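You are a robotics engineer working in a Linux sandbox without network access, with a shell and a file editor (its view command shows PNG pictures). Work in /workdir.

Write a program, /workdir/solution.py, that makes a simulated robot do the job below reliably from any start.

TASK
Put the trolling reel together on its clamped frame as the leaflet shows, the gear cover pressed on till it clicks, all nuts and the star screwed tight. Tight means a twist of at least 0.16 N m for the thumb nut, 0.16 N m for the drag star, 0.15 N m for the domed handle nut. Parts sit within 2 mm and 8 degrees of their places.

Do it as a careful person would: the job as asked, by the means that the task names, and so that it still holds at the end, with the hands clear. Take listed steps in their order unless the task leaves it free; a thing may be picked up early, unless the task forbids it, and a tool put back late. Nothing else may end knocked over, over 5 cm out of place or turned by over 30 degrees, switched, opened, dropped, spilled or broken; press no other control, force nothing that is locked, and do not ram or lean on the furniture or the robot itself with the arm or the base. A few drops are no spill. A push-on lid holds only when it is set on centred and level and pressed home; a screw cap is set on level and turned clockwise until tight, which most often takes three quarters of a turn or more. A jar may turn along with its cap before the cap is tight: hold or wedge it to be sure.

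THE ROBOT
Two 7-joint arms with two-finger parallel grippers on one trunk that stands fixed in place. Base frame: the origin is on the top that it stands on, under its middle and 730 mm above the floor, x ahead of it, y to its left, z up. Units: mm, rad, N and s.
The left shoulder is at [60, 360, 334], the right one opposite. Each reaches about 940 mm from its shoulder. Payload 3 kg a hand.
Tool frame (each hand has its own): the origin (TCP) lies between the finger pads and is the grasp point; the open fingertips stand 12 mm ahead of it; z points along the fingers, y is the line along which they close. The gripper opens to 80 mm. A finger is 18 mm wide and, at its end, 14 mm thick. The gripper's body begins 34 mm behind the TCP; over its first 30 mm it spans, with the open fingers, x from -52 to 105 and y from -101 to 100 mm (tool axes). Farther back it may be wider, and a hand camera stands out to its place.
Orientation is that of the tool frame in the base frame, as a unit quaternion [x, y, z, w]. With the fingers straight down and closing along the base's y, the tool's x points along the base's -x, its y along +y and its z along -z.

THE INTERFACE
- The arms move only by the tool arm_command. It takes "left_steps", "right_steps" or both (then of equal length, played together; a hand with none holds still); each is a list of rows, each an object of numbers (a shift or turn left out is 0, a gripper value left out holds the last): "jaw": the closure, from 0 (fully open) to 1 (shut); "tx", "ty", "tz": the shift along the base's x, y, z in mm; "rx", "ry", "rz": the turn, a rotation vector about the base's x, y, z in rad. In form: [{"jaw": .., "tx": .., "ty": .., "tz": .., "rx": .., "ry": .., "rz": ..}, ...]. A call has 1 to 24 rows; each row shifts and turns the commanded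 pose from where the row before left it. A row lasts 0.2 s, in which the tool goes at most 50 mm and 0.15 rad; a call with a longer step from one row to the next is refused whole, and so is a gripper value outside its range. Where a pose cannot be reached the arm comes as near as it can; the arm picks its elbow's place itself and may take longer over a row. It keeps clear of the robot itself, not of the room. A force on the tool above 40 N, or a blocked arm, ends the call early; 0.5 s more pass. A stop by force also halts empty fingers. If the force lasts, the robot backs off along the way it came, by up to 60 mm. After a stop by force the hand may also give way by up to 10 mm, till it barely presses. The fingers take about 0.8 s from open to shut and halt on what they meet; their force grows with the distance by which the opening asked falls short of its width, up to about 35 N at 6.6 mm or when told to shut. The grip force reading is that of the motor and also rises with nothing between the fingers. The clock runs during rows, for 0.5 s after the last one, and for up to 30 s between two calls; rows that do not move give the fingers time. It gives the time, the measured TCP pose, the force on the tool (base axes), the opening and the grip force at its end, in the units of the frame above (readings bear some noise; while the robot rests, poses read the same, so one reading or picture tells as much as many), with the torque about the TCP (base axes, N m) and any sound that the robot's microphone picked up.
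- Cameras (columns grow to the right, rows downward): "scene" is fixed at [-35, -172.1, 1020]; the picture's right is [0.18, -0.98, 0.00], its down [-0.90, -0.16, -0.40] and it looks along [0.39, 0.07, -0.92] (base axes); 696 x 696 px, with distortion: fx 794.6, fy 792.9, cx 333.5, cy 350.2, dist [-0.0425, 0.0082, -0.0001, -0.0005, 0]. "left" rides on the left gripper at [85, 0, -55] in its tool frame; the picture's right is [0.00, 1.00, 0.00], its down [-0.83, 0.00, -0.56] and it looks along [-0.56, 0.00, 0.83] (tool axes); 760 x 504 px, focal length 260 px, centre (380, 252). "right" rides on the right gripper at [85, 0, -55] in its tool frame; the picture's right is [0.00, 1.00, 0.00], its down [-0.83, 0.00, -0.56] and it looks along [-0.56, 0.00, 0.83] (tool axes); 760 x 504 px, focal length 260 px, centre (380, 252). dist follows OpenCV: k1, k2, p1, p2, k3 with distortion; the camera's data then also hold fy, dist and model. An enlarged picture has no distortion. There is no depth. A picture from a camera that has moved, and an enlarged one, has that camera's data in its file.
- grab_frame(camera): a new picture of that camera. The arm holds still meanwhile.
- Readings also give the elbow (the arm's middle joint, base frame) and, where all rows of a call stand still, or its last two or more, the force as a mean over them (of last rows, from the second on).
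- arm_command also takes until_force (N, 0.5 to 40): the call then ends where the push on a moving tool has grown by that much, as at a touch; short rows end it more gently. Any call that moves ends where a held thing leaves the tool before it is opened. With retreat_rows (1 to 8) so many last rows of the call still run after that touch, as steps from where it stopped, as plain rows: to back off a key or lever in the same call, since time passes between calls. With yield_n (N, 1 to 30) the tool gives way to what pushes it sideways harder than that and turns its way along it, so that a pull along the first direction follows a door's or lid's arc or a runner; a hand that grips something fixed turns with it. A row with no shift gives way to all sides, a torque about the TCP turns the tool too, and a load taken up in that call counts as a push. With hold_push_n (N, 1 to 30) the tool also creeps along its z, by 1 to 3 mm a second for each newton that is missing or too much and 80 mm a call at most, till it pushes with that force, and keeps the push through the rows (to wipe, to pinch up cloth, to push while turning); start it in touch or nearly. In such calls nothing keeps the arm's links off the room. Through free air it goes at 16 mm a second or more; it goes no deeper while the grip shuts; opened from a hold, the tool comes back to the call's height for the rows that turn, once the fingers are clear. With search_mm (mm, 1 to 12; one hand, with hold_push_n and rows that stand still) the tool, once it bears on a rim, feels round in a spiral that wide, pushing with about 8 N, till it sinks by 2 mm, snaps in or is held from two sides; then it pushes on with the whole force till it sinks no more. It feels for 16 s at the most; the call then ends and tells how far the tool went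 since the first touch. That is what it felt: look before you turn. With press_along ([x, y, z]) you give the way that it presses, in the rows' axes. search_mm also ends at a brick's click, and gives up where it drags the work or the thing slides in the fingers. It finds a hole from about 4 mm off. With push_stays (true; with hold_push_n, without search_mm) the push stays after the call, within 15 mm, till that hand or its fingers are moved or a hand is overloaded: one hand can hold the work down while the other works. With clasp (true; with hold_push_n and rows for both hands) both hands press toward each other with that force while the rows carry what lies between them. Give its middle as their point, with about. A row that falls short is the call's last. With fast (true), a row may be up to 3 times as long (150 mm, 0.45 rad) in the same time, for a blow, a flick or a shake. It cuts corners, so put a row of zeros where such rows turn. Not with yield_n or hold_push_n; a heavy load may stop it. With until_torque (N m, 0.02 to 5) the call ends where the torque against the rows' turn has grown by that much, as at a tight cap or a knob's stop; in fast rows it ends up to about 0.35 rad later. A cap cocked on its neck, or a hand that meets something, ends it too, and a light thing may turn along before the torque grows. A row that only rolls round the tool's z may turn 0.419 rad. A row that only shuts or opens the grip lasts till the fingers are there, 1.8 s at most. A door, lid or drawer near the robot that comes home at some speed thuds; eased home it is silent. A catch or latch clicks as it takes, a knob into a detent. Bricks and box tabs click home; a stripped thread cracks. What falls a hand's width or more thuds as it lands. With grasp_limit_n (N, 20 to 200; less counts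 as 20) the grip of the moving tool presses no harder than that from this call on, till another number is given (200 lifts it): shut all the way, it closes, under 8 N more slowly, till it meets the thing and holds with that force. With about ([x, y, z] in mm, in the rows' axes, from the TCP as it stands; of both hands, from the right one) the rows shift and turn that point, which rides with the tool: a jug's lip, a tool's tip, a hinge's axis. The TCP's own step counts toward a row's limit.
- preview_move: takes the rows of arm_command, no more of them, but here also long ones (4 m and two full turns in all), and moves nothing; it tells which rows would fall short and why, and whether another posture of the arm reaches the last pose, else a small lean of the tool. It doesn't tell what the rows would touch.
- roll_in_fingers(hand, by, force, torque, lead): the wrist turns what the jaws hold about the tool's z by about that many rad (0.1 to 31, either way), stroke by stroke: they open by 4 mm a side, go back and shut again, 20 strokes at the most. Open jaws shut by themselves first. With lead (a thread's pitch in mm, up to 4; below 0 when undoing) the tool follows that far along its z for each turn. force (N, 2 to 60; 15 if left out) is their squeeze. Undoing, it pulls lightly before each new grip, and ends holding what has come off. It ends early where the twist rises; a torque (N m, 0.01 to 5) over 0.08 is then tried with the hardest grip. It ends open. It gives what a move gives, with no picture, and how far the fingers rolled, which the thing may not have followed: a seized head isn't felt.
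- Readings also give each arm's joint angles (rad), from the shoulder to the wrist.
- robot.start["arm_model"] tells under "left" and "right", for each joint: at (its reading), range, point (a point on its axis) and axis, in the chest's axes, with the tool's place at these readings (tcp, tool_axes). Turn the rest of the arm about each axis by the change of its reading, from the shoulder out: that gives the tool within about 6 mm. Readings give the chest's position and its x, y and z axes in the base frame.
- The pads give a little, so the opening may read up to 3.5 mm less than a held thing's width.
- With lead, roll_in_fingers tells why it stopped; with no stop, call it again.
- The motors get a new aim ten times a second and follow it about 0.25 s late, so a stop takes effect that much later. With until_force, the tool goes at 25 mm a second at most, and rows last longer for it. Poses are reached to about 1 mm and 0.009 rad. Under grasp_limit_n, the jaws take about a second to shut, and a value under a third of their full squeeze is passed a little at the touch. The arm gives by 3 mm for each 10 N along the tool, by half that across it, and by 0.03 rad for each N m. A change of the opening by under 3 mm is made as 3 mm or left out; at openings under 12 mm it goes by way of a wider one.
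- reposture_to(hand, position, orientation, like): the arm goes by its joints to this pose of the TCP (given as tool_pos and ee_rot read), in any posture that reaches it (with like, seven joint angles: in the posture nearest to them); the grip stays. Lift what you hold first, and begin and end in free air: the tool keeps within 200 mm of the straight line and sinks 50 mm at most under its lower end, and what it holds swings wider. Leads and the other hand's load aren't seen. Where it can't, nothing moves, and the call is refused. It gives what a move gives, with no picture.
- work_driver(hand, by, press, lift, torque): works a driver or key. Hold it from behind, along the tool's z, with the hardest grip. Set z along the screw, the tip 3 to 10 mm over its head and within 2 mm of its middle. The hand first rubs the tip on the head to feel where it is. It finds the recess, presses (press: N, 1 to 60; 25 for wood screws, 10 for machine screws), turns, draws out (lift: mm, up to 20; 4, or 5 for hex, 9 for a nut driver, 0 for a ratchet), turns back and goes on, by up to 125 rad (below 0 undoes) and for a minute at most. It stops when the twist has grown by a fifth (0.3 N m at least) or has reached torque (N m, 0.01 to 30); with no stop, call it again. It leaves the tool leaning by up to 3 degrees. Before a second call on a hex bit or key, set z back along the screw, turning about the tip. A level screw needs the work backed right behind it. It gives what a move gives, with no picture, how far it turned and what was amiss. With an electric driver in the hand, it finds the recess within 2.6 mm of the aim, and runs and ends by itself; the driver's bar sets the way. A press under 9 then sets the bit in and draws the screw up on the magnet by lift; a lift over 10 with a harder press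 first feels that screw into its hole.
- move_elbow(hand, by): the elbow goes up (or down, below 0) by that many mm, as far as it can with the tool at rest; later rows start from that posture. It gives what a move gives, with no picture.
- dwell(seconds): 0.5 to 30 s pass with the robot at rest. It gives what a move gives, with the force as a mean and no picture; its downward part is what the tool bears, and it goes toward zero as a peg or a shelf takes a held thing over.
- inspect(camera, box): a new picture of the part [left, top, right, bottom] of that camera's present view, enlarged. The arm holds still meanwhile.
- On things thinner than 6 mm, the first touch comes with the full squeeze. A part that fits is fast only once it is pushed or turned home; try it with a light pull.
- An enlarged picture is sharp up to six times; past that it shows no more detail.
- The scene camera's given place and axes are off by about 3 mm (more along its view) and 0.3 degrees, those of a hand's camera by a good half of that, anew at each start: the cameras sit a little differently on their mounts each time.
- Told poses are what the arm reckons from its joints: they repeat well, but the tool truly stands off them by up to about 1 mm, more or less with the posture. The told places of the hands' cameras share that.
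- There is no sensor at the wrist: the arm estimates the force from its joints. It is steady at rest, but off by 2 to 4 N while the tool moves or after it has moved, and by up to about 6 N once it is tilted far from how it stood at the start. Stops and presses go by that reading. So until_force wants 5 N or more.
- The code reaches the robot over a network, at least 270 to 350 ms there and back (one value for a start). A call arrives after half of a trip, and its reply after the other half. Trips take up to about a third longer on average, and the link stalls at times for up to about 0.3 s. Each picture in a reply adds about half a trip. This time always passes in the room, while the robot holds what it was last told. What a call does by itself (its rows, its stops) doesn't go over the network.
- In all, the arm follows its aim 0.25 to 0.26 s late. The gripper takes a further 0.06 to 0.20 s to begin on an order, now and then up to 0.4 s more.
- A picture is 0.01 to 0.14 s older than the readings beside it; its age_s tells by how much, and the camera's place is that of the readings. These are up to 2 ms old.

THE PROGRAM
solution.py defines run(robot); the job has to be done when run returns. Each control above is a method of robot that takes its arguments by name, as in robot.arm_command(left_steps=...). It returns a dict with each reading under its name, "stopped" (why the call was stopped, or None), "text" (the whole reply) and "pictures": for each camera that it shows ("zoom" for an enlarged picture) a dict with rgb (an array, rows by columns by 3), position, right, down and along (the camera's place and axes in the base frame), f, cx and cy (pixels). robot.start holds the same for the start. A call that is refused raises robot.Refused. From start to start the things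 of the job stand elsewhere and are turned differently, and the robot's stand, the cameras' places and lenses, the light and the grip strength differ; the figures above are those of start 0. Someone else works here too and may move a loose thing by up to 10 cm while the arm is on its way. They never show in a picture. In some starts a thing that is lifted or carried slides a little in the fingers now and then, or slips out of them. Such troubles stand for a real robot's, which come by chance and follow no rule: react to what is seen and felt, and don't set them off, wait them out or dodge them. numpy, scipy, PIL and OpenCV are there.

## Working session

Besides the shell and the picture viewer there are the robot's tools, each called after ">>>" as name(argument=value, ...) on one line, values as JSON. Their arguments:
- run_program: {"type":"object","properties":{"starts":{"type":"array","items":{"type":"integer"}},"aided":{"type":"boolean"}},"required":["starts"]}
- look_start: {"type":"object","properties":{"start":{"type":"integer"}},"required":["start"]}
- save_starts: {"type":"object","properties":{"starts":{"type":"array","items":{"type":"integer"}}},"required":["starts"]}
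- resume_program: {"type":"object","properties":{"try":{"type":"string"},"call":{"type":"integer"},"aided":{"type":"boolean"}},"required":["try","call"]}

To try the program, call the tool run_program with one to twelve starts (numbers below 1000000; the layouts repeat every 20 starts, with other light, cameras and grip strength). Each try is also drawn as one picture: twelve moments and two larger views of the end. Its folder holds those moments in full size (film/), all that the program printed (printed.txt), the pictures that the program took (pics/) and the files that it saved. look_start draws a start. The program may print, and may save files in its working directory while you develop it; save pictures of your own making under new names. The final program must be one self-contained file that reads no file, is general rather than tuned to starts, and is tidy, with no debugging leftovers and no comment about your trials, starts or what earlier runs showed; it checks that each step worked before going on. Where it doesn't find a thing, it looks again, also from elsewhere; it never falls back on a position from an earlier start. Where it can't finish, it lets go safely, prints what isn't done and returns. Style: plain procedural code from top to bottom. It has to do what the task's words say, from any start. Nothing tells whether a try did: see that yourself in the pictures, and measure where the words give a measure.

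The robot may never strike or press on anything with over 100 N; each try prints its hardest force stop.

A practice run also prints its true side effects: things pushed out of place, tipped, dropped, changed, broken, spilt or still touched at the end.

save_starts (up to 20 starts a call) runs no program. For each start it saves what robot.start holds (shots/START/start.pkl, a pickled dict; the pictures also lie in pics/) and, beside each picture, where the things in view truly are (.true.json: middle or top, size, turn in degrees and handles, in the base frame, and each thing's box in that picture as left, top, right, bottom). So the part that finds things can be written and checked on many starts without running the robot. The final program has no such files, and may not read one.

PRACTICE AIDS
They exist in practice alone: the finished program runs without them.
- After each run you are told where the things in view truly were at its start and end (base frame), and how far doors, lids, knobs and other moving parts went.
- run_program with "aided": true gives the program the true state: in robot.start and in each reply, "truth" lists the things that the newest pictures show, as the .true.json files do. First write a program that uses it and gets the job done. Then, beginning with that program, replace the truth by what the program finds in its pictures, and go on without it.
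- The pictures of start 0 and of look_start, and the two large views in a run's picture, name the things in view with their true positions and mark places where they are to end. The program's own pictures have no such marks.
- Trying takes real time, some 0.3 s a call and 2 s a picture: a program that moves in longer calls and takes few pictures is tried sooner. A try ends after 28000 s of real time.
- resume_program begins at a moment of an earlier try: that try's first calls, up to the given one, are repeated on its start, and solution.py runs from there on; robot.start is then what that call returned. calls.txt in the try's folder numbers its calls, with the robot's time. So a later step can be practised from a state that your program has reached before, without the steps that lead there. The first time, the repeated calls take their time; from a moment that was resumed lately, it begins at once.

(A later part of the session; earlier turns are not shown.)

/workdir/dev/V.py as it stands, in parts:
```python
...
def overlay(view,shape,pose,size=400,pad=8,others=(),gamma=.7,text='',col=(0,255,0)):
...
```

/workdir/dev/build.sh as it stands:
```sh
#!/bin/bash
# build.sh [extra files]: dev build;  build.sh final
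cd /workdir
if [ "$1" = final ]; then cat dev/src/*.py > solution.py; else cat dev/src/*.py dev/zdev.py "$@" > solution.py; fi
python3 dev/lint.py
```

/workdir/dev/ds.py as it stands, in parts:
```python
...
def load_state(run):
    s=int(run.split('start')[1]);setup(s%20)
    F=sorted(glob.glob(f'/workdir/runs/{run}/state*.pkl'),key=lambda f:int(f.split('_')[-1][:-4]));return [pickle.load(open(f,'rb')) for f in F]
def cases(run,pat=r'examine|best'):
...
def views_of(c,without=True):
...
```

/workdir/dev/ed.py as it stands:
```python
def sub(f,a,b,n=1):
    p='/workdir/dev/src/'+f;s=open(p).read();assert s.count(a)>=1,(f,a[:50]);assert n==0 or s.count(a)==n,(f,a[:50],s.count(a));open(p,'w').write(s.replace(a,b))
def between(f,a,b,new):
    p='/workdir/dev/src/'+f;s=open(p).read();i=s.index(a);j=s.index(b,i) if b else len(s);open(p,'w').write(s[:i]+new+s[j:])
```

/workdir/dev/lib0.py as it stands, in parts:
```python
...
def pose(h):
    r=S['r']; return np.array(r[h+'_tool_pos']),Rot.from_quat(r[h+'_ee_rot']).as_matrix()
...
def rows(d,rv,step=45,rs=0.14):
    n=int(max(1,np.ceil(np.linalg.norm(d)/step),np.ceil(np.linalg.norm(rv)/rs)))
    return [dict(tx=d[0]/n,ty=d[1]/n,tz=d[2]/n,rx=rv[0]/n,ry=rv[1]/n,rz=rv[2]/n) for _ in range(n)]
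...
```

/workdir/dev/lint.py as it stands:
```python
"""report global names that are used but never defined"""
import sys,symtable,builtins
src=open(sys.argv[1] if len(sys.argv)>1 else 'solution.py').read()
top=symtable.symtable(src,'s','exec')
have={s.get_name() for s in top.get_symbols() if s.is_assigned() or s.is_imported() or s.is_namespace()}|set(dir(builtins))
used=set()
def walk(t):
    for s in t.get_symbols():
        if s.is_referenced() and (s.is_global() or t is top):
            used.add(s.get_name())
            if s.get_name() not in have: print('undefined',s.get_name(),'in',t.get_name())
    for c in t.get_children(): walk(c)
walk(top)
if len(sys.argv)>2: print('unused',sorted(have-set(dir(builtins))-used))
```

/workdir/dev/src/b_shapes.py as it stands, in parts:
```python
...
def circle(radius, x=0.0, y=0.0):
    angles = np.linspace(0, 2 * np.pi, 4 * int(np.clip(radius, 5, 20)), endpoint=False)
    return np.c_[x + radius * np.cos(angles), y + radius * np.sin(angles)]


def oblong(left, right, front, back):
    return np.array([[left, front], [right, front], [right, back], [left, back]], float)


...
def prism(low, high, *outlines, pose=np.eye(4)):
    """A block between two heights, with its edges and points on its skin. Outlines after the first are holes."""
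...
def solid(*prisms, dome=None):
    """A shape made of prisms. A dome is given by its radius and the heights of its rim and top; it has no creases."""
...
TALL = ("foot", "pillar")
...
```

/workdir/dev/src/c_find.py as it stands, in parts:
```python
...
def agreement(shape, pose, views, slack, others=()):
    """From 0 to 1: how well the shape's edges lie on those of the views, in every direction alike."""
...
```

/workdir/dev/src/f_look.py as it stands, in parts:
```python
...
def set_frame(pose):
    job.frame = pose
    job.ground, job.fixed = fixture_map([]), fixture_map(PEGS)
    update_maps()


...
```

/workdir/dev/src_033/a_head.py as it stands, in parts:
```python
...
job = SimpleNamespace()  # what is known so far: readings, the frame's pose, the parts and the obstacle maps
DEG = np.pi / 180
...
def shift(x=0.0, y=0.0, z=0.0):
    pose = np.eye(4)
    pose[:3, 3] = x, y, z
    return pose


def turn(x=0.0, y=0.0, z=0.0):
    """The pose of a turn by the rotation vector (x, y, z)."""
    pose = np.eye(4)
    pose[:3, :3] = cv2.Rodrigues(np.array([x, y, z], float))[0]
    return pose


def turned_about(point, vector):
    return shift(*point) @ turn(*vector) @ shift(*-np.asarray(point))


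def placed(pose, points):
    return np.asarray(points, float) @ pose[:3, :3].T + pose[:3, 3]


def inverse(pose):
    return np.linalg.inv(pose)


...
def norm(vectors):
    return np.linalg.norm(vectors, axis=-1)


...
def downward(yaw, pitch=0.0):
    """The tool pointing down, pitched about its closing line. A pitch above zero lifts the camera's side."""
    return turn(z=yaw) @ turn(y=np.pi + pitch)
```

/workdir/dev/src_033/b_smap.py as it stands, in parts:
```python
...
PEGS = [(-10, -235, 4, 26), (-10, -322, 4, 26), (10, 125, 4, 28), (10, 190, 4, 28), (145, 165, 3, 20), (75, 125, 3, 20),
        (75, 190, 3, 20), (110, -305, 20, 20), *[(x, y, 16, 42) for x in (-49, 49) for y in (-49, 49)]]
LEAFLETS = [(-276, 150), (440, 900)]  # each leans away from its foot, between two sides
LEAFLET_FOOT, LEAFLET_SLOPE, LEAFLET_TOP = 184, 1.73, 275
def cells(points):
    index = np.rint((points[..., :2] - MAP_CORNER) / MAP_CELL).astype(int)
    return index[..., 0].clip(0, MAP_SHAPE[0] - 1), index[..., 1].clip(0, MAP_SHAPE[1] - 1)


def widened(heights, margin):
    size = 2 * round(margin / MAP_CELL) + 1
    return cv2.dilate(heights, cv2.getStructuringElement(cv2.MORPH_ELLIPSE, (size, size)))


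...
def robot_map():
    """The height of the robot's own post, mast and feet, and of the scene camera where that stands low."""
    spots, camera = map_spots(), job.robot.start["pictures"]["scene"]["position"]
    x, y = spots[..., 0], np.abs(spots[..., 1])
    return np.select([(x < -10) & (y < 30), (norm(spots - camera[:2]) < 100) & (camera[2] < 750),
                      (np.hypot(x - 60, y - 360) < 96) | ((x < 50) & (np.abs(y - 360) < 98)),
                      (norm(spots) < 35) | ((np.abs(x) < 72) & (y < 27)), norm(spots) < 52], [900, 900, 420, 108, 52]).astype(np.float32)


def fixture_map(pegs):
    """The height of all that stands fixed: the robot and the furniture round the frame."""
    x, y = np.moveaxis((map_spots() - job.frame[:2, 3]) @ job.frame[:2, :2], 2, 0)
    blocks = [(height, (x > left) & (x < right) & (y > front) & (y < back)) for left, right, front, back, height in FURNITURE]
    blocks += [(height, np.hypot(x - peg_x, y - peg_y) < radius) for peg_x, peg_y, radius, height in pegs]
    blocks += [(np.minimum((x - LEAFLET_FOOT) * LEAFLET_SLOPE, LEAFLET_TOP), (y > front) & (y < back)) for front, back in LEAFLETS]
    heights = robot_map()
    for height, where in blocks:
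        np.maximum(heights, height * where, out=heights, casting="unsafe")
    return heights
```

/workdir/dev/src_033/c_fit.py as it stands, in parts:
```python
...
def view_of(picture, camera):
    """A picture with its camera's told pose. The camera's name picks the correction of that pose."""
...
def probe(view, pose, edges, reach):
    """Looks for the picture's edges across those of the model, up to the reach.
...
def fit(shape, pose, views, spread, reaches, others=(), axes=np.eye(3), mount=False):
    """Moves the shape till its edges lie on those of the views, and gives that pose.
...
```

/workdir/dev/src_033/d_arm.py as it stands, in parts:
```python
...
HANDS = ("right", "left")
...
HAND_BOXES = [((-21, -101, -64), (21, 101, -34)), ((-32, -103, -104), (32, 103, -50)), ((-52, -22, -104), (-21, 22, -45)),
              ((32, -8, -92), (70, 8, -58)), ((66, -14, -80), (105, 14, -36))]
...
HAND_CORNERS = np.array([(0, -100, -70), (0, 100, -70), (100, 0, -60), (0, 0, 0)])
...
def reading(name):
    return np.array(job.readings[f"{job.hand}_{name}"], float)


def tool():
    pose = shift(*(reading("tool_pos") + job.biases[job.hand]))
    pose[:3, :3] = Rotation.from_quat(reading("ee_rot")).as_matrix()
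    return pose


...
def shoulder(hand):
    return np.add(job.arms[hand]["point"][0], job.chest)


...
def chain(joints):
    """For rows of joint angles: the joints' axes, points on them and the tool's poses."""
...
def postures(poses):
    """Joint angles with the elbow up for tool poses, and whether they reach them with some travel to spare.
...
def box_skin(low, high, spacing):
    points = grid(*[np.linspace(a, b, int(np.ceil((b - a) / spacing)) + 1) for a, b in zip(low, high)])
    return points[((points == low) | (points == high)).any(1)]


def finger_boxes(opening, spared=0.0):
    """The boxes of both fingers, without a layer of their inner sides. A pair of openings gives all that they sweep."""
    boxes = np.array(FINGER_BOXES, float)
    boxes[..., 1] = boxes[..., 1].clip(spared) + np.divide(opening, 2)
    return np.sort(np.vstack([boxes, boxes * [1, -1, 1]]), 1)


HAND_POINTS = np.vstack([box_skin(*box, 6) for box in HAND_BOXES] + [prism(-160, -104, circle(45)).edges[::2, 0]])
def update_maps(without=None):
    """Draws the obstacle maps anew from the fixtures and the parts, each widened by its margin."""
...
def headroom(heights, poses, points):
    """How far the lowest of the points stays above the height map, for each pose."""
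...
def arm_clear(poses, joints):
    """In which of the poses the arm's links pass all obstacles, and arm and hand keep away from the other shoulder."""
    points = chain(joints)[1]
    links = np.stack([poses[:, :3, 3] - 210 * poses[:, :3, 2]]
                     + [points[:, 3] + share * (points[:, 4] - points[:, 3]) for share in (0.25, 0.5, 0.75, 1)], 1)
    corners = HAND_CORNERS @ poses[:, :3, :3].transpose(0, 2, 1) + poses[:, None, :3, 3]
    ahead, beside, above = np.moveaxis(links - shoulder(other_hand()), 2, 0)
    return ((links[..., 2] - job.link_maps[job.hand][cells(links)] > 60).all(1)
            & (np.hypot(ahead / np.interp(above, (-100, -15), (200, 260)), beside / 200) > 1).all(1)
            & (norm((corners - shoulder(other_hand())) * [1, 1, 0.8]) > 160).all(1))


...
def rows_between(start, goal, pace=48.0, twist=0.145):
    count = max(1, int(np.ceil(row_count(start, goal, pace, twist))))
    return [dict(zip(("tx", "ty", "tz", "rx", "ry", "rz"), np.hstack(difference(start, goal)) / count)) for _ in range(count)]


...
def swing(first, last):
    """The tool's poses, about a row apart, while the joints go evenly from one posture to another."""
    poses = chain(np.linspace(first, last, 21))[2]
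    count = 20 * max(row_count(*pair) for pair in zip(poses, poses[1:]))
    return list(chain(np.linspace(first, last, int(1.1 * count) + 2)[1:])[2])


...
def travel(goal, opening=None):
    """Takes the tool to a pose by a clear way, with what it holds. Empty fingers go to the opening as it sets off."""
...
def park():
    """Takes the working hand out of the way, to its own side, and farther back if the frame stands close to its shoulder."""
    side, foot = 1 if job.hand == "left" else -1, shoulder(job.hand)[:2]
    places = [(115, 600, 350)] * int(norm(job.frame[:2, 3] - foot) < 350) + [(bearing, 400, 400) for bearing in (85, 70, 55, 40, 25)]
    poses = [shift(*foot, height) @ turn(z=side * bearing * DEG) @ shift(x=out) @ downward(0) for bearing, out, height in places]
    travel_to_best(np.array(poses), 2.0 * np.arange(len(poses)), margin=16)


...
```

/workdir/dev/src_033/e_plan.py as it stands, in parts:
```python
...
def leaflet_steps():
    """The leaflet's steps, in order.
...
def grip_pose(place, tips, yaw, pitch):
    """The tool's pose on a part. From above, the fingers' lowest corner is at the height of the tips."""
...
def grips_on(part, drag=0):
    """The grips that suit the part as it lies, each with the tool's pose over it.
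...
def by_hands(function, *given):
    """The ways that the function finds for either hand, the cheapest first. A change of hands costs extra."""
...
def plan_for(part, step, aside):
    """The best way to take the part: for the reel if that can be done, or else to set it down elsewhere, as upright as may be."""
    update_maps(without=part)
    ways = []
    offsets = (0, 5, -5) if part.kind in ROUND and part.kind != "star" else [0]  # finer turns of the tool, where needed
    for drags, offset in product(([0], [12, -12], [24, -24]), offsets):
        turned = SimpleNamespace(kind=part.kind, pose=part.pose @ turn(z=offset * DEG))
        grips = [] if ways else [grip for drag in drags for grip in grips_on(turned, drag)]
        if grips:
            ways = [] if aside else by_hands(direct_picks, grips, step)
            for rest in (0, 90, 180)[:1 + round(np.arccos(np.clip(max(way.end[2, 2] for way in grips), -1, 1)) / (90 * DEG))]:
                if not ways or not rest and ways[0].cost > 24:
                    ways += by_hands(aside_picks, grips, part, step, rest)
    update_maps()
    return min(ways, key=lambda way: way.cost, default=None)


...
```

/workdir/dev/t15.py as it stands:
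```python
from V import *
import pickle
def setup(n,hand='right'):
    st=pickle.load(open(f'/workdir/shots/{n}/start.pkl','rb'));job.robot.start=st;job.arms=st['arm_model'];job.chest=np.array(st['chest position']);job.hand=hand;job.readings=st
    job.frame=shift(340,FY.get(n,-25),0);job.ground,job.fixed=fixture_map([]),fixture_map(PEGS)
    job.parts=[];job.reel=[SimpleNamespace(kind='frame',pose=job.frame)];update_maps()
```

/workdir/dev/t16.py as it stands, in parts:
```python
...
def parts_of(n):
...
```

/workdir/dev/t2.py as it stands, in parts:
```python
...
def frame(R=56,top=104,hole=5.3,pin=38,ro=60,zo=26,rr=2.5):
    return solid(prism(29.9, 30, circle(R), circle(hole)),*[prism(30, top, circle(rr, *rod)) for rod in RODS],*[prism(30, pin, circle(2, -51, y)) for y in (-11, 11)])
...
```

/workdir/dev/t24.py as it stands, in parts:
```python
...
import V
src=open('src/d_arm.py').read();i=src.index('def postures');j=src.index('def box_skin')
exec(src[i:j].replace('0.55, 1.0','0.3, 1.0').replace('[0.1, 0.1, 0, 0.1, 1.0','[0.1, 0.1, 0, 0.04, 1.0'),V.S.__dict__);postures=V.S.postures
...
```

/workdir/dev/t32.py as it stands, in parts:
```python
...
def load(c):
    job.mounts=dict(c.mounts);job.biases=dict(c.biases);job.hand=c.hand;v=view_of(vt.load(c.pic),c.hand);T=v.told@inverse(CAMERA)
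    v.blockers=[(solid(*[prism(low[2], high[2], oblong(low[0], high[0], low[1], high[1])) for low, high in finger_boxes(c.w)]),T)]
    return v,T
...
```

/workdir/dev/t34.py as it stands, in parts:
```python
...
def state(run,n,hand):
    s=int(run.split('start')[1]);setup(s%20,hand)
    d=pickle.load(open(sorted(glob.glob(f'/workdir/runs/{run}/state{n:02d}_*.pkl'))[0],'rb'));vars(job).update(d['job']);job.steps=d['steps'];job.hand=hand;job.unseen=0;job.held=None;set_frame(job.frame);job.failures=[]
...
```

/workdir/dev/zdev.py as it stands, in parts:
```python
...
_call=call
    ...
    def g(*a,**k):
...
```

View /workdir/v/a.png

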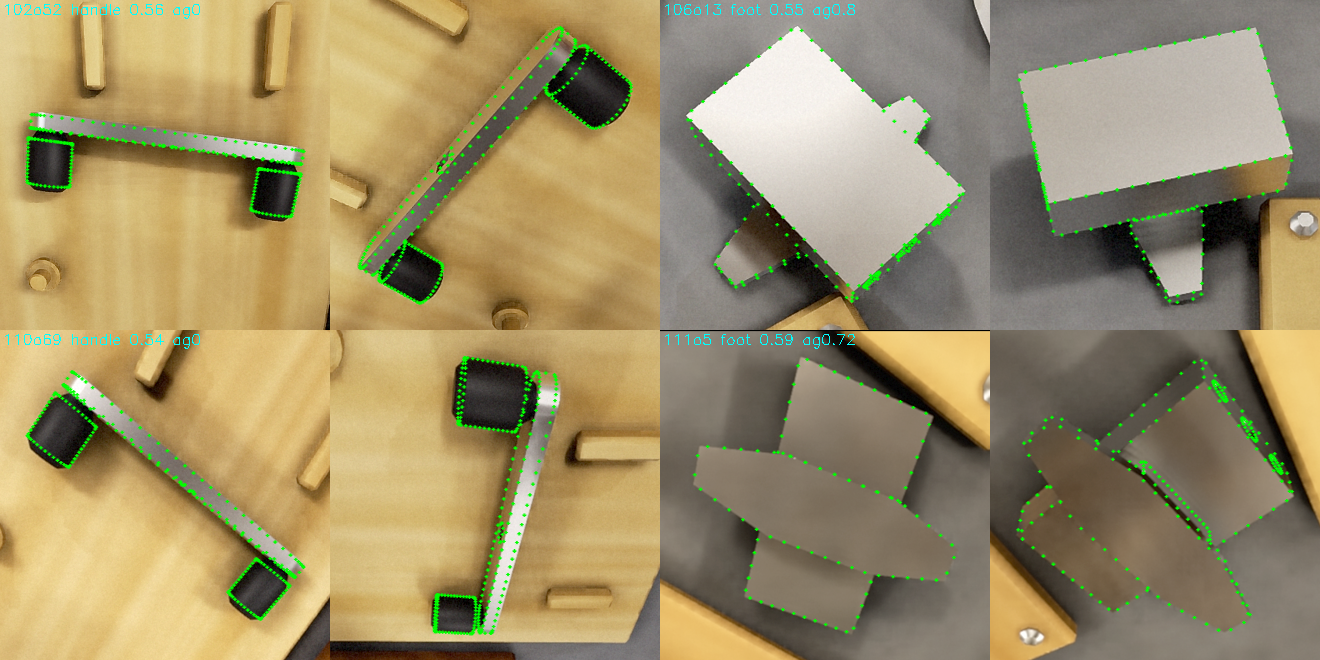

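```bash
cd /workdir/dev; cat > x_probe3.py <<'E'


def run(robot):
    import re,pickle
    vars(job).update(robot=robot, readings=robot.start, arms=robot.start["arm_model"], chest=np.array(robot.start["chest position"]),
                     mounts={hand: np.eye(4) for hand in HANDS}, biases={hand: np.zeros(3) for hand in HANDS},
                     hand=HANDS[0], held=None, aim=np.eye(4), frame=shift(340,-425), parts=[], reel=[], clicked=False,
                     failures=[], barred=[], mistakes=[], hard_places=[], lost=[], dropped=set(), surveys=0, stale=False)
    job.unseen=120;set_frame(job.frame)
    data=[];F=shift(196.5,-373.9,0)@turn(z=-79.1*DEG)
    def sample():
        for off,skew,pitch in product((0,10),(-50,-38,-28,-15,0,15,28,38,50),(30,38,42,45,48,52,58,66)):
            G=F@turned_about((0,off,0),(0,0,skew*DEG))@grip_pose((0,off),47,90*DEG,pitch*DEG);O=shift(z=24)@G;M=shift(110,0,70)@G
            j,r=postures([M,O,G])
            if not r.all(): continue
            across=swing(reading('joint angles'),j[0])[:-1]+[M]
            P=[tool(),*across[:-1][::1+len(across)//16],M,O,G];rows=[rows_between(*p,4000,4)[0] for p in zip(P,P[1:])]
            try: t=_call("preview_move",**{job.hand+"_steps":rows})["text"]
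            except Setback as e: t='REFUSED'
            data.append(dict(hand=job.hand,key=(off,skew,pitch),G=G,j=j[2],n=len(rows),text=t))
        pickle.dump(data,open('probe.pkl','wb'))
    job.hand='left';park();job.hand='right'
    travel(shift(420,-360,220)@downward(0));sample()
    park();job.hand='left';travel(shift(340,-250,200)@downward(0));sample()
E
./build.sh dev/x_probe3.py
```

```text
(no output)
```

>>> run_program(starts=[106])

```text
start 106: the program ran to its end; ended at 100 s after 194 calls; force stops 0; side effects: none; picture: runs/034_start106/film.png
truly, at the start (base frame, mm): reel pillar middle [415.0, -300.0, 36.0], turned -90.0 degrees; reel pillar middle [415.0, -235.0, 36.0], turned -90.0 degrees; reel foot middle [196.0, -369.0, 28.0], turned -169.0 degrees; wound reel spool middle [450.0, -730.0, 56.0], turned -90.0 degrees; reel head plate middle [444.0, -564.0, 43.0], turned -87.0 degrees; small pinion middle [233.0, -492.0, 7.0], turned 178.0 degrees; main gear middle [330.0, -747.0, 19.0], turned -90.0 degrees; black drag washer middle [350.0, -300.0, 19.0], turned -90.0 degrees; steel washer middle [262.0, -238.0, 9.0], turned -96.0 degrees; white spacer sleeve middle [149.0, -638.0, 8.0], turned -161.0 degrees; reel handle middle [232.0, -769.0, 23.0], turned 134.0 degrees; thumb nut middle [238.0, -299.0, 15.0], turned -28.0 degrees; thumb nut middle [459.0, -259.0, 15.0], turned -43.0 degrees; thumb nut middle [496.0, -166.0, 7.0], turned -173.0 degrees; gear cover middle [107.0, -528.0, 12.0], turned 82.0 degrees; drag star middle [330.0, -660.0, 19.0], turned -90.0 degrees
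truly, at the end (base frame, mm): reel pillar middle [415.0, -300.0, 36.0], turned -90.0 degrees; reel pillar middle [415.0, -235.0, 36.0], turned -90.0 degrees; reel foot middle [196.0, -369.0, 28.0], turned -169.0 degrees; wound reel spool middle [450.0, -730.0, 56.0], turned -90.0 degrees; reel head plate middle [444.0, -564.0, 43.0], turned -87.0 degrees; small pinion middle [233.0, -492.0, 7.0], turned 178.0 degrees; main gear middle [330.0, -747.0, 19.0], turned -90.0 degrees; black drag washer middle [350.0, -300.0, 19.0], turned -90.0 degrees; steel washer middle [262.0, -238.0, 9.0], turned -96.0 degrees; white spacer sleeve middle [149.0, -638.0, 8.0], turned -161.0 degrees; reel handle middle [232.0, -769.0, 23.0], turned 134.0 degrees; thumb nut middle [238.0, -299.0, 15.0], turned -28.0 degrees; thumb nut middle [459.0, -259.0, 15.0], turned -43.0 degrees; thumb nut middle [496.0, -166.0, 7.0], turned -173.0 degrees; gear cover middle [107.0, -528.0, 12.0], turned 82.0 degrees; drag star middle [330.0, -660.0, 19.0], turned -90.0 degrees
```

```bash
cd /workdir/dev; cat > t55.py <<'E'
from t34 import *
import re
state('033_start106',0,'right')
part=[p for p in job.parts if p.kind=='foot'][0];update_maps(without=part)
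job.fixed=np.where(job.fixed==420,0,job.fixed);update_maps(without=part)
D=pickle.load(open('/workdir/runs/034_start106/probe.pkl','rb'));rows={}
for d in D:
    m=re.search(r'fall short: row (\d+).*?\(row \d+: ([^;]*); short by (\S+) mm',d['text'],re.S)
    pts=placed(d['G'],HAND_POINTS);gap=(pts[:,2]-job.maps[1][cells(pts)]).min();rr=norm(pts[:,:2]-[60,-360]).min()
    s='OK' if not m else f"{int(m[1])-d['n']}{'B' if 'body' in m[2] else 'J' if 'joint' in m[2] else '?'}{float(m[3]):.0f}"
    rows.setdefault((d['hand'],*d['key'][:2]),[]).append(f"{d['key'][2]}:{s} h{gap:.0f} r{rr:.0f}")
for k,v in rows.items(): print(k[0][0],*k[1:],'|'.join(v))
E
python3 t55.py
```

```text
r 0 -50 38:OK h-2 r86|42:OK h-13 r91|45:OK h-23 r95|48:OK h-28 r100|52:OK h-35 r106|58:OK h-39 r117|66:OK h-62 r128
r 0 -38 38:OK h-2 r81|42:OK h-13 r88|45:OK h-18 r93|48:OK h-28 r99|52:OK h-35 r106|58:OK h-45 r118|66:OK h-39 r130
r 0 -28 38:OK h-7 r81|42:OK h-13 r88|45:OK h-23 r94|48:OK h-28 r100|52:OK h-38 r108|58:OK h-48 r120|66:OK h-62 r133
r 0 -15 38:OK h20 r82|42:OK h4 r90|45:OK h-0 r96|48:OK h-9 r102|52:OK h-15 r110|58:OK h-28 r122|66:OK h-44 r135
r 0 0 38:OK h1 r81|42:OK h-9 r88|45:OK h-17 r93|48:OK h-21 r99|52:OK h-30 r107|58:OK h-38 r119|66:OK h-49 r131
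r 0 15 38:OK h-23 r85|42:OK h-23 r91|45:OK h-26 r95|48:OK h-29 r100|52:OK h-28 r106|58:OK h-35 r117|66:OK h-46 r128
r 0 28 42:-1B5 h-27 r97|45:-1J5 h-29 r100|48:-1B5 h-27 r103|52:-1B4 h-29 r108|58:0B21 h-28 r116|66:-1B5 h-42 r126
r 0 38 45:-1J17 h-12 r96|48:-1B12 h-9 r99|52:-1B11 h-6 r102|58:-1B11 h18 r107|66:-1B12 h6 r110
r 0 50 48:-1J28 h27 r77|52:-1B22 h24 r81|58:-1B17 h19 r85|66:-1B19 h10 r88
r 10 -50 38:OK h-14 r96|42:OK h-22 r101|45:OK h-29 r105|48:OK h-34 r110|52:OK h-42 r116|58:OK h-51 r126|66:OK h-65 r137
r 10 -38 38:OK h-11 r91|42:OK h-22 r98|45:OK h-27 r103|48:OK h-32 r109|52:OK h-42 r116|58:OK h-51 r127|66:OK h-65 r140
r 10 -28 38:OK h6 r90|42:OK h-12 r98|45:OK h-5 r103|48:OK h-9 r109|52:OK h-19 r117|58:OK h-28 r129|66:OK h-44 r142
r 10 -15 38:OK h7 r92|42:OK h-3 r99|45:OK h-11 r105|48:OK h-17 r111|52:OK h-21 r119|58:OK h-35 r131|66:OK h-47 r144
r 10 0 38:OK h-13 r90|42:OK h-22 r97|45:OK h-26 r103|48:OK h-29 r109|52:OK h-38 r117|58:OK h-44 r129|66:OK h-54 r141
r 10 15 38:OK h-19 r94|42:OK h-27 r100|45:OK h-29 r104|48:OK h-36 r109|52:OK h-39 r116|58:OK h-43 r126|66:OK h-50 r138
r 10 28 38:OK h1 r101|42:OK h-19 r105|45:OK h3 r109|48:OK h-18 r112|52:OK h-13 r117|58:OK h-19 r126|66:OK h-37 r136
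r 10 38 42:0B18 h-3 r102|45:-1J6 h-4 r105|48:0B17 h27 r108|52:OK h24 r111|58:OK h19 r116|66:0B15 h6 r118
r 10 50 45:-1J30 h29 r84|48:-1B15 h27 r86|52:-1B10 h24 r89|58:-1B7 h19 r94|66:-1B7 h10 r96
l 0 0 30:OK h21 r67|38:OK h1 r81
l 0 15 30:OK h-10 r75|38:OK h-23 r85|42:OK h-23 r91|45:OK h-26 r95|48:OK h-29 r100|52:OK h-28 r106|58:OK h-35 r117|66:OK h-46 r128
l 0 28 30:-1B7 h-24 r87|38:-1B6 h-25 r93|42:-1B6 h-27 r97|45:-1B5 h-29 r100|48:-1B5 h-27 r103|52:-1B4 h-29 r108|58:-1B4 h-28 r116|66:-1B5 h-42 r126
l 0 38 30:-1B20 h-15 r81|38:-1B14 h-14 r90|42:-1B14 h-11 r94|45:-1B12 h-12 r96|48:-1B12 h-9 r99|52:-1B12 h-6 r102|58:-1B11 h18 r107|66:-1B12 h6 r110
l 0 50 30:-1B42 h17 r60|38:-1B35 h34 r69|42:-1B31 h31 r72|45:-1B29 h29 r75|48:-1B26 h27 r77|52:-1B24 h24 r81|58:-1B19 h19 r85
l 10 0 30:OK h5 r77
l 10 15 30:OK h-12 r84|38:OK h-19 r94|42:OK h-27 r100|45:OK h-29 r104|48:OK h-36 r109|52:OK h-39 r116|58:OK h-43 r126|66:OK h-50 r138
l 10 28 30:OK h-1 r95|38:OK h1 r101|42:OK h-19 r105|45:OK h3 r109|48:OK h-18 r112|52:OK h-13 r117|58:OK h-19 r126|66:OK h-37 r136
l 10 38 30:-1B9 h-9 r90|38:0B24 h-7 r99|42:0B19 h-3 r102|45:0B17 h-4 r105|48:0B17 h27 r108|52:0B9 h24 r111|58:OK h19 r116|66:0B15 h6 r118
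l 10 50 30:-1B30 h39 r69|38:-1B22 h34 r78|42:-1B20 h31 r81|45:-1B17 h29 r84|48:-1B15 h27 r86|52:-1B11 h24 r89|58:-1B7 h19 r94
```

```bash
cd /workdir/dev; cat > t56.py <<'E'
from t34 import *
import re
state('033_start106',0,'right')
D=pickle.load(open(glob.glob('/workdir/runs/032*/probe.pkl')[0],'rb'))+pickle.load(open('/workdir/runs/034_start106/probe.pkl','rb'))
parts={'fing':np.vstack([box_skin(*b,4) for b in finger_boxes(80)]),'body':np.vstack([box_skin(*b,6) for b in HAND_BOXES[:3]]),'cam':np.vstack([box_skin(*b,6) for b in HAND_BOXES[3:]])}
Z=[0,40,80,110,130,150,180,220,260,300]
for hand in HANDS:
  ok=[d for d in D if d['hand']==hand and 'fall short' not in d['text'] and d['text']!='REFUSED'];print(hand,len(ok))
  for n,P in parts.items():
    pts=np.array([placed(d['G'],P) for d in ok]);r=norm(pts[...,:2]-[60,-360])
    print(' ',n,[(a,np.sort(np.where((pts[...,2]>=a)&(pts[...,2]<b),r,999).min(1))[:3].round().astype(int).tolist()) for a,b in zip(Z,Z[1:])])
E
python3 t56.py
```

```text
right 480
  fing [(0, [87, 95, 102]), (40, [103, 104, 108]), (80, [112, 117, 120]), (110, [102, 119, 123]), (130, [114, 128, 134]), (150, [132, 142, 154]), (180, [999, 999, 999]), (220, [999, 999, 999]), (260, [999, 999, 999])]
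  body [(0, [96, 103, 103]), (40, [88, 92, 95]), (80, [95, 97, 98]), (110, [98, 100, 102]), (130, [106, 110, 110]), (150, [113, 116, 118]), (180, [122, 123, 123]), (220, [142, 143, 145]), (260, [999, 999, 999])]
  cam [(0, [177, 183, 185]), (40, [124, 137, 138]), (80, [93, 94, 104]), (110, [91, 99, 106]), (130, [89, 89, 89]), (150, [81, 81, 81]), (180, [98, 100, 100]), (220, [136, 137, 137]), (260, [999, 999, 999])]
left 578
  fing [(0, [95, 101, 103]), (40, [104, 107, 108]), (80, [111, 113, 113]), (110, [106, 108, 113]), (130, [102, 107, 108]), (150, [103, 108, 111]), (180, [999, 999, 999]), (220, [999, 999, 999]), (260, [999, 999, 999])]
  body [(0, [104, 108, 109]), (40, [82, 87, 88]), (80, [84, 86, 87]), (110, [89, 92, 94]), (130, [88, 96, 97]), (150, [65, 69, 70]), (180, [66, 70, 71]), (220, [72, 74, 77]), (260, [999, 999, 999])]
  cam [(0, [111, 114, 115]), (40, [100, 105, 107]), (80, [98, 98, 101]), (110, [92, 95, 96]), (130, [67, 75, 75]), (150, [60, 70, 73]), (180, [71, 75, 86]), (220, [112, 112, 116]), (260, [999, 999, 999])]
```

```bash
cd /workdir/dev; export OMP_NUM_THREADS=1; cat > /tmp/e.py <<'E'
from ed import *
between('b_smap.py','    return np.select([(x < -10)','\n\n\ndef fixture_map','''    column = np.hypot(x - 60, y - 360)
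    return np.select([(x < -10) & (y < 30), (norm(spots - camera[:2]) < 100) & (camera[2] < 750), column < 74,
                      (column < 96) | ((x < 50) & (np.abs(y - 360) < 98)), (norm(spots) < 35) | ((np.abs(x) < 72) & (y < 27)),
                      norm(spots) < 52], [900, 900, 420, 130, 108, 52]).astype(np.float32)''')
sub('e_plan.py','''    for drags, offset in product(([0], [12, -12], [24, -24]), offsets):''','''    for drags, offset in product([[0]] if part.kind in TALL else [[0], [12, -12], [24, -24]], offsets):''')
E
PYTHONPATH=. python3 /tmp/e.py; cat t15.py | head -60; cat t16.py
```

```text
from V import *
import pickle
def setup(n,hand='right'):
    st=pickle.load(open(f'/workdir/shots/{n}/start.pkl','rb'));job.robot.start=st;job.arms=st['arm_model'];job.chest=np.array(st['chest position']);job.hand=hand;job.readings=st
    job.frame=shift(340,FY.get(n,-25),0);job.ground,job.fixed=fixture_map([]),fixture_map(PEGS)
    job.parts=[];job.reel=[SimpleNamespace(kind='frame',pose=job.frame)];update_maps()
from t15 import *
import pickle
fits=[r for f in glob.glob('/tmp/cl?.pkl') for r in pickle.load(open(f,'rb'))]
def parts_of(n):
    P=true_parts(n)
    for p in P:
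        if p.tilt>3 or p.kind in('cover','star'):
            r=[r for r in fits if r['n']==n and r['kind']==p.kind and norm(r['c']-p.centre)<2]
            if r:
                q=r[0]['pose'];p.pose=shift(*(p.centre-placed(q,SHAPES[p.kind].middle)))@q
    k,c=EXTRA[n];P.append(SimpleNamespace(kind=k,centre=np.array(c),tilt=0,pose=shift(*c[:2],job.ground[cells(np.array(c))])))
    if n==18: P[-1].pose=shift(380,-393,13)@turn(x=.4)@shift(z=-8.7);P[-1].tilt=23
    return P
EXTRA={n:('domed nut',(*c,9)) for n,c in enumerate([(215,35),(172,-176),(74,-139),(128,-484),(133,-218),(134,-122),(208,-443),(247,-257),(193,-44),(168,74),(0,0),(246,-180),(145,-21),(160,-171),(171,-293),(265,-270),(0,0),(414,-319),(380,-393),(221,-28)])}
EXTRA[10]=('thumb nut',(134,-196,7));EXTRA[16]=('thumb nut',(293,272,7))

def sequence(n,verbose=False):
    setup(n,'right');job.parts=parts_of(n);job.failures=[];out=[];T=time.time()
    steps=job.steps=leaflet_steps()
    for step in steps:
        if step.kind in('foot','head plate'):
            for p in job.parts:
                if norm(p.pose[:2,3]-job.frame[:2,3])<220 and shut_in(p):
                    w=plan_for(p,[s for s in steps if s.kind==p.kind][0],True)
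                    out.append(f"EARLY{step.kind[0]} {p.kind}({p.centre[0]:.0f},{p.centre[1]:.0f}) "+(f"{w.hand[0]}{w.pitch}>({w.spot[0,3]:.0f},{w.spot[1,3]:.0f});" if w else 'NONE;'))
                    if w: p.pose=at_rest(p.kind,w.spot)
        cand=[p for p in job.parts if p.kind==step.kind]
        if cand:
            p=cand[0];s=''
            for k in range(3):
                w=plan_for(p,step,False)
                if w is None: s+=' NONE';break
                job.hand=w.hand;s+=f" {w.hand[0]}{w.pitch}/{w.cost:.0f}"
                if w.spot is None: break
                s+=f">({w.spot[0,3]:.0f},{w.spot[1,3]:.0f})";p.pose=at_rest(p.kind,w.spot)
            if verbose or not((s[2]=='0' or s[2:4]=='10' or s[2:5]=='-10') and '>' not in s and w.cost<11): out.append(f"{p.kind}({p.centre[0]:.0f},{p.centre[1]:.0f}){'T' if p.tilt>3 else ''}:{s};")
            job.parts=[q for q in job.parts if q is not p]
        step.part=SimpleNamespace(kind=step.kind,pose=step.seat)
        if step.thread:
            update_maps();k=by_hands(strokes,step,62 if step.kind=='star' else 29)
            if not k: out.append('NOSTROKE '+step.kind)
            elif k[0].pitch or k[0].sweep<1.8: out.append(f"stroke {k[0].hand[0]} {k[0].pitch/DEG:.0f} {k[0].sweep/DEG:.0f};")
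            if k: job.hand=k[0].hand
            step.part.pose=shift(z=-step.thread[1])@step.seat
        job.reel.append(step.part)
    print(n,'%.0fs'%(time.time()-T),' '.join(out),flush=True)
if __name__=='__main__':
    for n in map(int,sys.argv[1:]): sequence(n)
```

```bash
cd /workdir/dev; export OMP_NUM_THREADS=1; (python3 t16.py 6 > /tmp/a6.txt 2>&1 &); python3 t16.py 13 2>&1; sleep 20; cat /tmp/a6.txt
```

```text
13 134s EARLYf pinion(200,-283) l20>(260,-25); spool(223,-393): l-38/12; main gear(330,-547): r10/12; sleeve(414,-548): r30/10; handle(188,-483)T: r38/15>(410,-415) r10/5;
```

```bash
sleep 60; cat /tmp/a6.txt; pgrep -f t16
```

```text
6 171s EARLYf domed nut(208,-443) NONE; foot(196,-369): r38/33>(335,-588) r20/10; EARLYh domed nut(208,-443) NONE; thumb nut(238,-299): r45/14; stroke r 15 75; stroke l 0 80; stroke r 0 80; main gear(330,-747): r0/11; pinion(233,-492): r45/27; steel washer(262,-238): l-10/11; cover(107,-528): r38/18>(422,-613) r0/7; domed nut(208,-443): NONE;
```

```bash
cd /workdir/dev; export OMP_NUM_THREADS=1; cat > t57.py <<'E'
from t16 import *
setup(6,'right');job.parts=parts_of(6);job.failures=[];job.steps=leaflet_steps()
part=[p for p in job.parts if p.kind=='domed nut'][0]
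for gone in ((),('pinion',),('foot',),('foot','pinion')):
  keep=job.parts;job.parts=[p for p in keep if p.kind not in gone];update_maps(without=part);print(gone)
  for drags in ([0],[12,-12],[24,-24]):
    G=[g for d in drags for g in grips_on(part,d)];W=by_hands(picks,G);print('  ',drags,len(W),[(w.hand[0],int(w.yaw),w.pitch,round(w.cost)) for w in W[:8]])
  job.parts=keep
E
python3 t57.py
```

```text
()
   [0] 0 []
   [12, -12] 0 []
   [24, -24] 0 []
('pinion',)
   [0] 0 []
   [12, -12] 0 []
   [24, -24] 0 []
('foot',)
   [0] 0 []
   [12, -12] 0 []
   [24, -24] 0 []
('foot', 'pinion')
   [0] 0 []
   [12, -12] 0 []
   [24, -24] 0 []
```

```bash
cd /workdir/dev; export OMP_NUM_THREADS=1; cat > t57.py <<'E'
from t16 import *
setup(6,'right');job.parts=parts_of(6);job.failures=[];job.steps=leaflet_steps()
part=[p for p in job.parts if p.kind=='domed nut'][0]
job.parts=[p for p in job.parts if p.kind not in ('foot','pinion')];update_maps(without=part)
F=np.vstack([box_skin(*b,4) for b in finger_boxes((21,28),2.5)]);res=[]
for job.hand in HANDS:
  for yaw,pitch in product(range(0,360,5),range(-52,60,4)):
    P=part.pose@grip_pose((0,0),2.5,yaw*DEG,pitch*DEG);PP=np.array([P,shift(z=24)@P])
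    pts=placed(P,HAND_POINTS);gap=pts[:,2]-job.maps[1][cells(pts)]
    if gap.min()<-12: continue
    j,r=postures(PP);ac=arm_clear(PP,j)
    res.append((job.hand[0],yaw,pitch,int(gap.min()),j[:,3].max().round(2),r.all(),ac.all(),pts[gap.argmin()].round()))
for r in res:
    if r[0]=='r' and r[4]<3.12 or r[0]=='l' and r[6]: print(*r)
print('left, arm not clear:',[(r[1],r[2],r[3]) for r in res if r[0]=='l' and r[3]>1 and r[5] and r[1]%10==0 and r[2]%8==0])
E
python3 t57.py
```

```text
r 260 52 -4 2.91 True True [ 206. -520.    4.]
r 260 56 -9 2.87 True True [ 206. -520.   -1.]
r 265 40 -4 3.01 True True [ 282. -485.   38.]
r 265 44 -6 2.97 True True [ 282. -487.   36.]
r 265 48 -4 2.93 True True [ 282. -485.   38.]
r 265 52 -6 2.89 True True [ 282. -487.   36.]
r 265 56 -9 2.85 True True [ 201. -518.   -1.]
r 270 32 -6 3.07 True True [ 279. -483.   35.]
r 270 36 -9 3.03 True True [ 285. -485.   33.]
r 270 40 -11 3.0 True True [ 285. -487.   30.]
r 275 28 -4 3.09 True True [ 276. -475.   37.]
r 275 32 -6 3.06 True True [ 277. -477.   35.]
r 275 36 -9 3.02 True True [ 283. -479.   33.]
r 275 40 -11 2.98 True True [ 283. -481.   30.]
r 280 28 -4 3.09 True True [ 279. -469.   37.]
r 280 32 -6 3.05 True True [ 279. -471.   35.]
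r 280 36 -9 3.01 True True [ 280. -473.   33.]
r 280 40 -11 2.97 True True [ 280. -475.   30.]
r 285 36 -9 3.01 True True [ 282. -467.   33.]
r 285 40 -11 2.96 True True [ 277. -470.   30.]
left, arm not clear: [(130, 8, 6), (140, 8, 9), (150, 8, 20)]
```

```bash
cd /workdir/dev; export OMP_NUM_THREADS=1; cat > t58.py <<'E'
from t34 import *
import re
state('033_start106',0,'left');job.reel=[];job.parts=[];update_maps()
D=[d for d in pickle.load(open(glob.glob('/workdir/runs/032*/probe.pkl')[0],'rb')) if d['hand']=='left' and d['text']!='REFUSED']
print(D[0]['other'])
G=np.array([d['G'] for d in D]);J=np.array([d['j'] for d in D]);ok=np.array(['fall short' not in d['text'] for d in D])
handok=np.array([headroom(job.maps[1],g[None],np.vstack([HAND_POINTS]+[box_skin(*b,4) for b in finger_boxes(80)])[:]+[0,0,0])[0]>-60 for g in G])
rob=widened(robot_map(),4);rob[rob==0]=-100
handok=headroom(rob,G,np.vstack([HAND_POINTS]+[box_skin(*b,4) for b in finger_boxes(80)]))>0
points=chain(J)[1]
links=np.stack([G[:,:3,3]-210*G[:,:3,2]]+[points[:,3]+s*(points[:,4]-points[:,3]) for s in (.25,.5,.75,1)],1)
ahead,beside,above=np.moveaxis(links-shoulder('right'),2,0)
e=np.hypot(ahead/np.interp(above,(-100,-15),(200,260)),beside/200).min(1)
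corners=HAND_CORNERS@G[:,:3,:3].transpose(0,2,1)+G[:,None,:3,3];c=norm((corners-shoulder('right'))*[1,1,.8]).min(1)
print(len(D),handok.sum(),(ok&handok).sum())
for a,b in zip([0,.5,.6,.65,.7,.75,.8,.85,.9,1,1.1],[.5,.6,.65,.7,.75,.8,.85,.9,1,1.1,9]):
    m=handok&(e>=a)&(e<b)&(c>160);print(a,m.sum(),(ok&m).sum())
lm=(links[...,2]-job.link_maps['left'][cells(links)]>60).all(1);print('linkmap blocked',(~lm&handok).sum(),(~lm&handok&ok).sum(),'corner blocked',((c<160)&handok).sum(),((c<160)&handok&ok).sum())
for pitch in (8,0,-8):
  for yaw in (130,150,170):
    P=shift(208,-443,0)@grip_pose((0,0),2.5,yaw*DEG,pitch*DEG);j,r=postures(P);p=chain(j)[1][0];L=np.array([P[:3,3]-210*P[:3,2]]+[p[3]+s*(p[4]-p[3]) for s in (.25,.5,.75,1)]);a,b,u=(L-shoulder('right')).T
    print(pitch,yaw,r,np.hypot(a/np.interp(u,(-100,-15),(200,260)),b/200).round(2),(L-shoulder('right')).round()[[0,-2]].tolist())
E
python3 t58.py
```

```text
[-1.471, 0.169, -0.569, 1.836, 0.098, 1.168, -0.066]
1000 558 518
0 2 0
0.5 13 1
0.6 9 1
0.65 7 5
0.7 8 4
0.75 11 11
0.8 21 17
0.85 24 21
0.9 50 49
1 71 69
1.1 332 331
linkmap blocked 28 9 corner blocked 10 9
8 130 [ True] [0.71 1.55 1.13 0.78 0.61] [[129.0, -60.0, -110.0], [103.0, 119.0, -96.0]]
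8 150 [ True] [0.7  1.56 1.13 0.76 0.57] [[122.0, -68.0, -110.0], [98.0, 115.0, -104.0]]
8 170 [False] [0.71 1.54 1.11 0.74 0.56] [[118.0, -78.0, -110.0], [95.0, 115.0, -94.0]]
0 130 [False] [0.85 1.57 1.14 0.8  0.65] [[148.0, -83.0, -110.0], [111.0, 116.0, -94.0]]
0 150 [False] [0.85 1.68 1.24 0.87 0.66] [[148.0, -83.0, -110.0], [108.0, 136.0, -114.0]]
0 170 [False] [0.85 1.66 1.23 0.85 0.65] [[148.0, -83.0, -110.0], [108.0, 131.0, -111.0]]
-8 130 [False] [0.99 1.62 1.19 0.84 0.7 ] [[167.0, -106.0, -110.0], [121.0, 121.0, -93.0]]
-8 150 [False] [1.   1.62 1.21 0.87 0.74] [[174.0, -98.0, -110.0], [126.0, 122.0, -95.0]]
-8 170 [False] [0.99 1.63 1.22 0.89 0.76] [[178.0, -88.0, -110.0], [129.0, 123.0, -99.0]]
```

```bash
cd /workdir/dev; export OMP_NUM_THREADS=1; cat > t59.py <<'E'
from ds import *
run='033_start106';S=load_state(run);vars(job).update(S[0]['job'])
Z=sorted(glob.glob(f'/workdir/runs/{run}/pics/*_zoom.png'));ims=[]
sh=solid(prism(22,42,circle(16,-49,-49)),prism(22,42,circle(16,-49,49)))
for f in Z[7:12]:
    v=view_of(vt.load(f),'right');ims.append(overlay(v,solid(prism(22,42,circle(16,-49,-49))),job.frame,330))
cs=[c for c in cases(run) if c.kind=='domed nut'][:2]
for c in cs:
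    for v in views_of(c): ims.append(cv2.resize(v.levels[0][...,::-1],(330,330)))
cv2.imwrite('/workdir/v/a.png',np.vstack([np.hstack(ims[i:i+4]) for i in (0,4)]))
E
python3 t59.py
```

```text
(no output)
```

View /workdir/v/a.png

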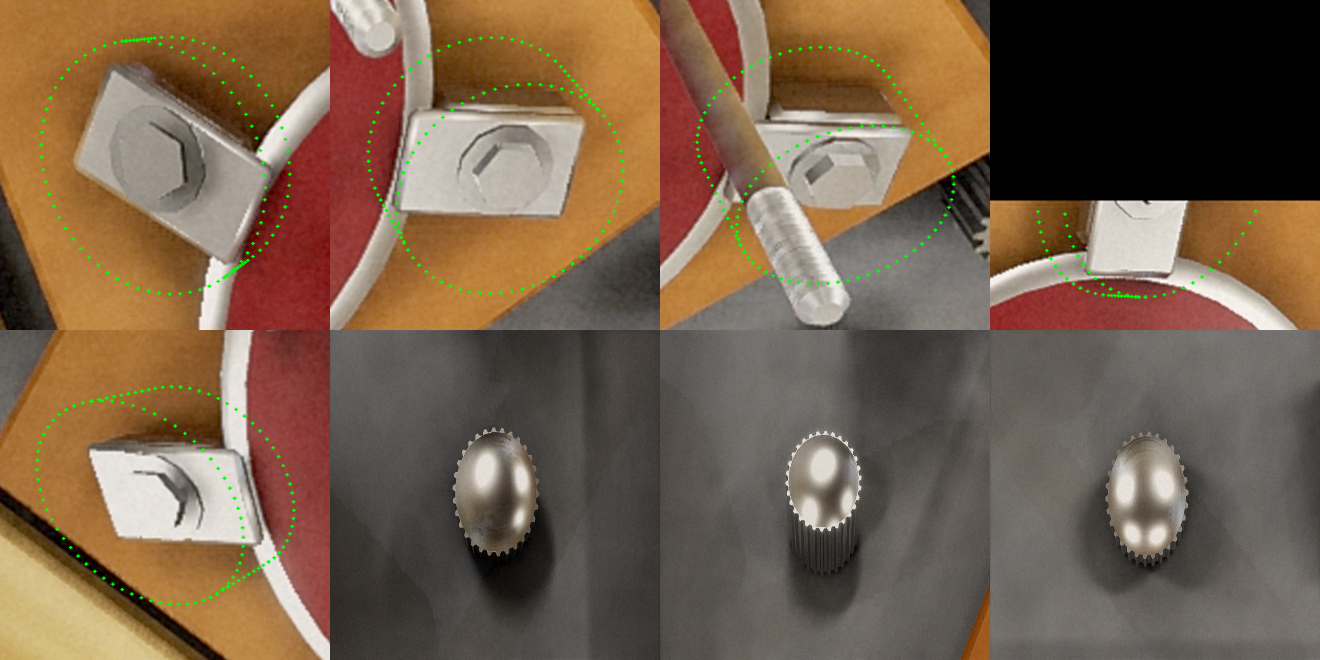

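```bash
cd /workdir/dev; export OMP_NUM_THREADS=1; cat > t59.py <<'E'
from ds import *
run='033_start106';S=load_state(run);vars(job).update(S[0]['job'])
Z=sorted(glob.glob(f'/workdir/runs/{run}/pics/*_zoom.png'));ims=[]
V=[view_of(vt.load(f),'right') for f in Z[7:12]]
B=job.frame@turn(z=-135*DEG)
for name,sh,seeds in (('block',solid(prism(-.1,0,oblong(-11,11,-7,7))),[(68,z) for z in (30,33,36,39)]),('head',solid(prism(-.1,0,circle(6))),[(70,z) for z in (33,36,39,42)])):
    R=[]
    for r,z in seeds:
        P=fit(sh,B@shift(r,0,z),V,[3,3,3,.001,.001,.01],(3,2,1,.6));R.append((agreement(sh,P,V,.5),P));print(name,(inverse(B)@P)[:3,3],round(R[-1][0],2))
    P=max(R,key=lambda r:r[0])[1];ims.append(np.hstack([overlay(v,sh,P,260) for v in V]))
cv2.imwrite('/workdir/v/a.png',np.vstack(ims))
E
python3 t59.py
```

```text
block [67.76  0.19 30.65] 0.61
block [66.68  0.08 33.3 ] 0.66
block [67.71  0.06 33.48] 0.59
block [67.82  0.03 33.57] 0.59
head [70.24  0.21 32.73] 0.57
head [69.52  0.78 37.47] 0.47
head [71.18  0.38 39.03] 0.48
head [71.4   0.32 38.99] 0.48
```

View /workdir/v/a.png

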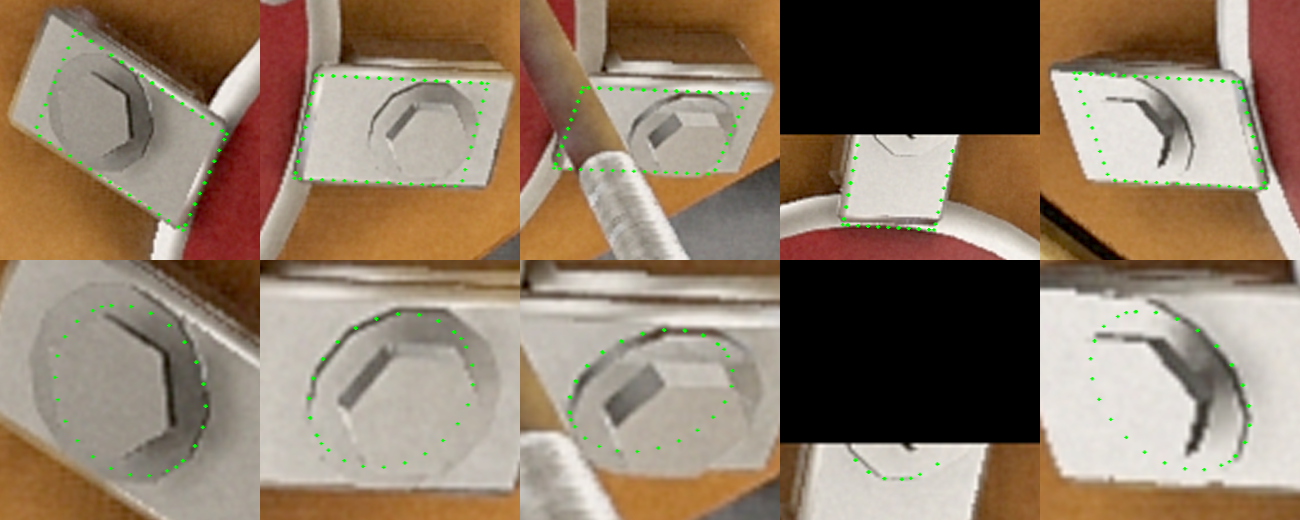

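```bash
cd /workdir/dev; export OMP_NUM_THREADS=1; cat > /tmp/e.py <<'E'
from ed import *
sub('b_smap.py','''(75, 190, 3, 20), (110, -305, 20, 20), *[(x, y, 16, 42) for x in (-49, 49) for y in (-49, 49)]]''','''(75, 190, 3, 20), (110, -305, 20, 20),
        *[(x * out, y * out, *size) for x in (-1, 1) for y in (-1, 1) for out, *size in ((44, 9.5, 34), (54, 9.5, 34), (50, 6.5, 40))]]''')
sub('d_arm.py','''np.interp(above, (-100, -15), (200, 260)), beside / 200)''','''np.interp(above, (-100, -15), (180, 240)), beside / 185)''')
E
PYTHONPATH=. python3 /tmp/e.py; cat > t57.py <<'E'
from t16 import *
setup(6,'right');job.parts=parts_of(6);job.failures=[];job.steps=leaflet_steps()
part=[p for p in job.parts if p.kind=='domed nut'][0]
for gone in ((),('pinion',),('foot',),('foot','pinion')):
  keep=job.parts;job.parts=[p for p in keep if p.kind not in gone];update_maps(without=part);print(gone)
  for off in (0,5,-5):
    G=grips_on(SimpleNamespace(kind=part.kind,pose=part.pose@turn(z=off*DEG)));W=by_hands(picks,G);print('  ',off,len(W),[(w.hand[0],int(w.yaw),w.pitch,round(w.cost)) for w in W[:8]])
  job.parts=keep
E
python3 t57.py
```

```text
()
   0 0 []
   5 0 []
   -5 2 [('r', 270, 45, 20), ('r', 270, 45, 22)]
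('pinion',)
   0 0 []
   5 0 []
   -5 2 [('r', 270, 45, 20), ('r', 270, 45, 22)]
('foot',)
   0 0 []
   5 0 []
   -5 2 [('r', 270, 45, 20), ('r', 270, 45, 22)]
('foot', 'pinion')
   0 0 []
   5 0 []
   -5 2 [('r', 270, 45, 20), ('r', 270, 45, 22)]
```

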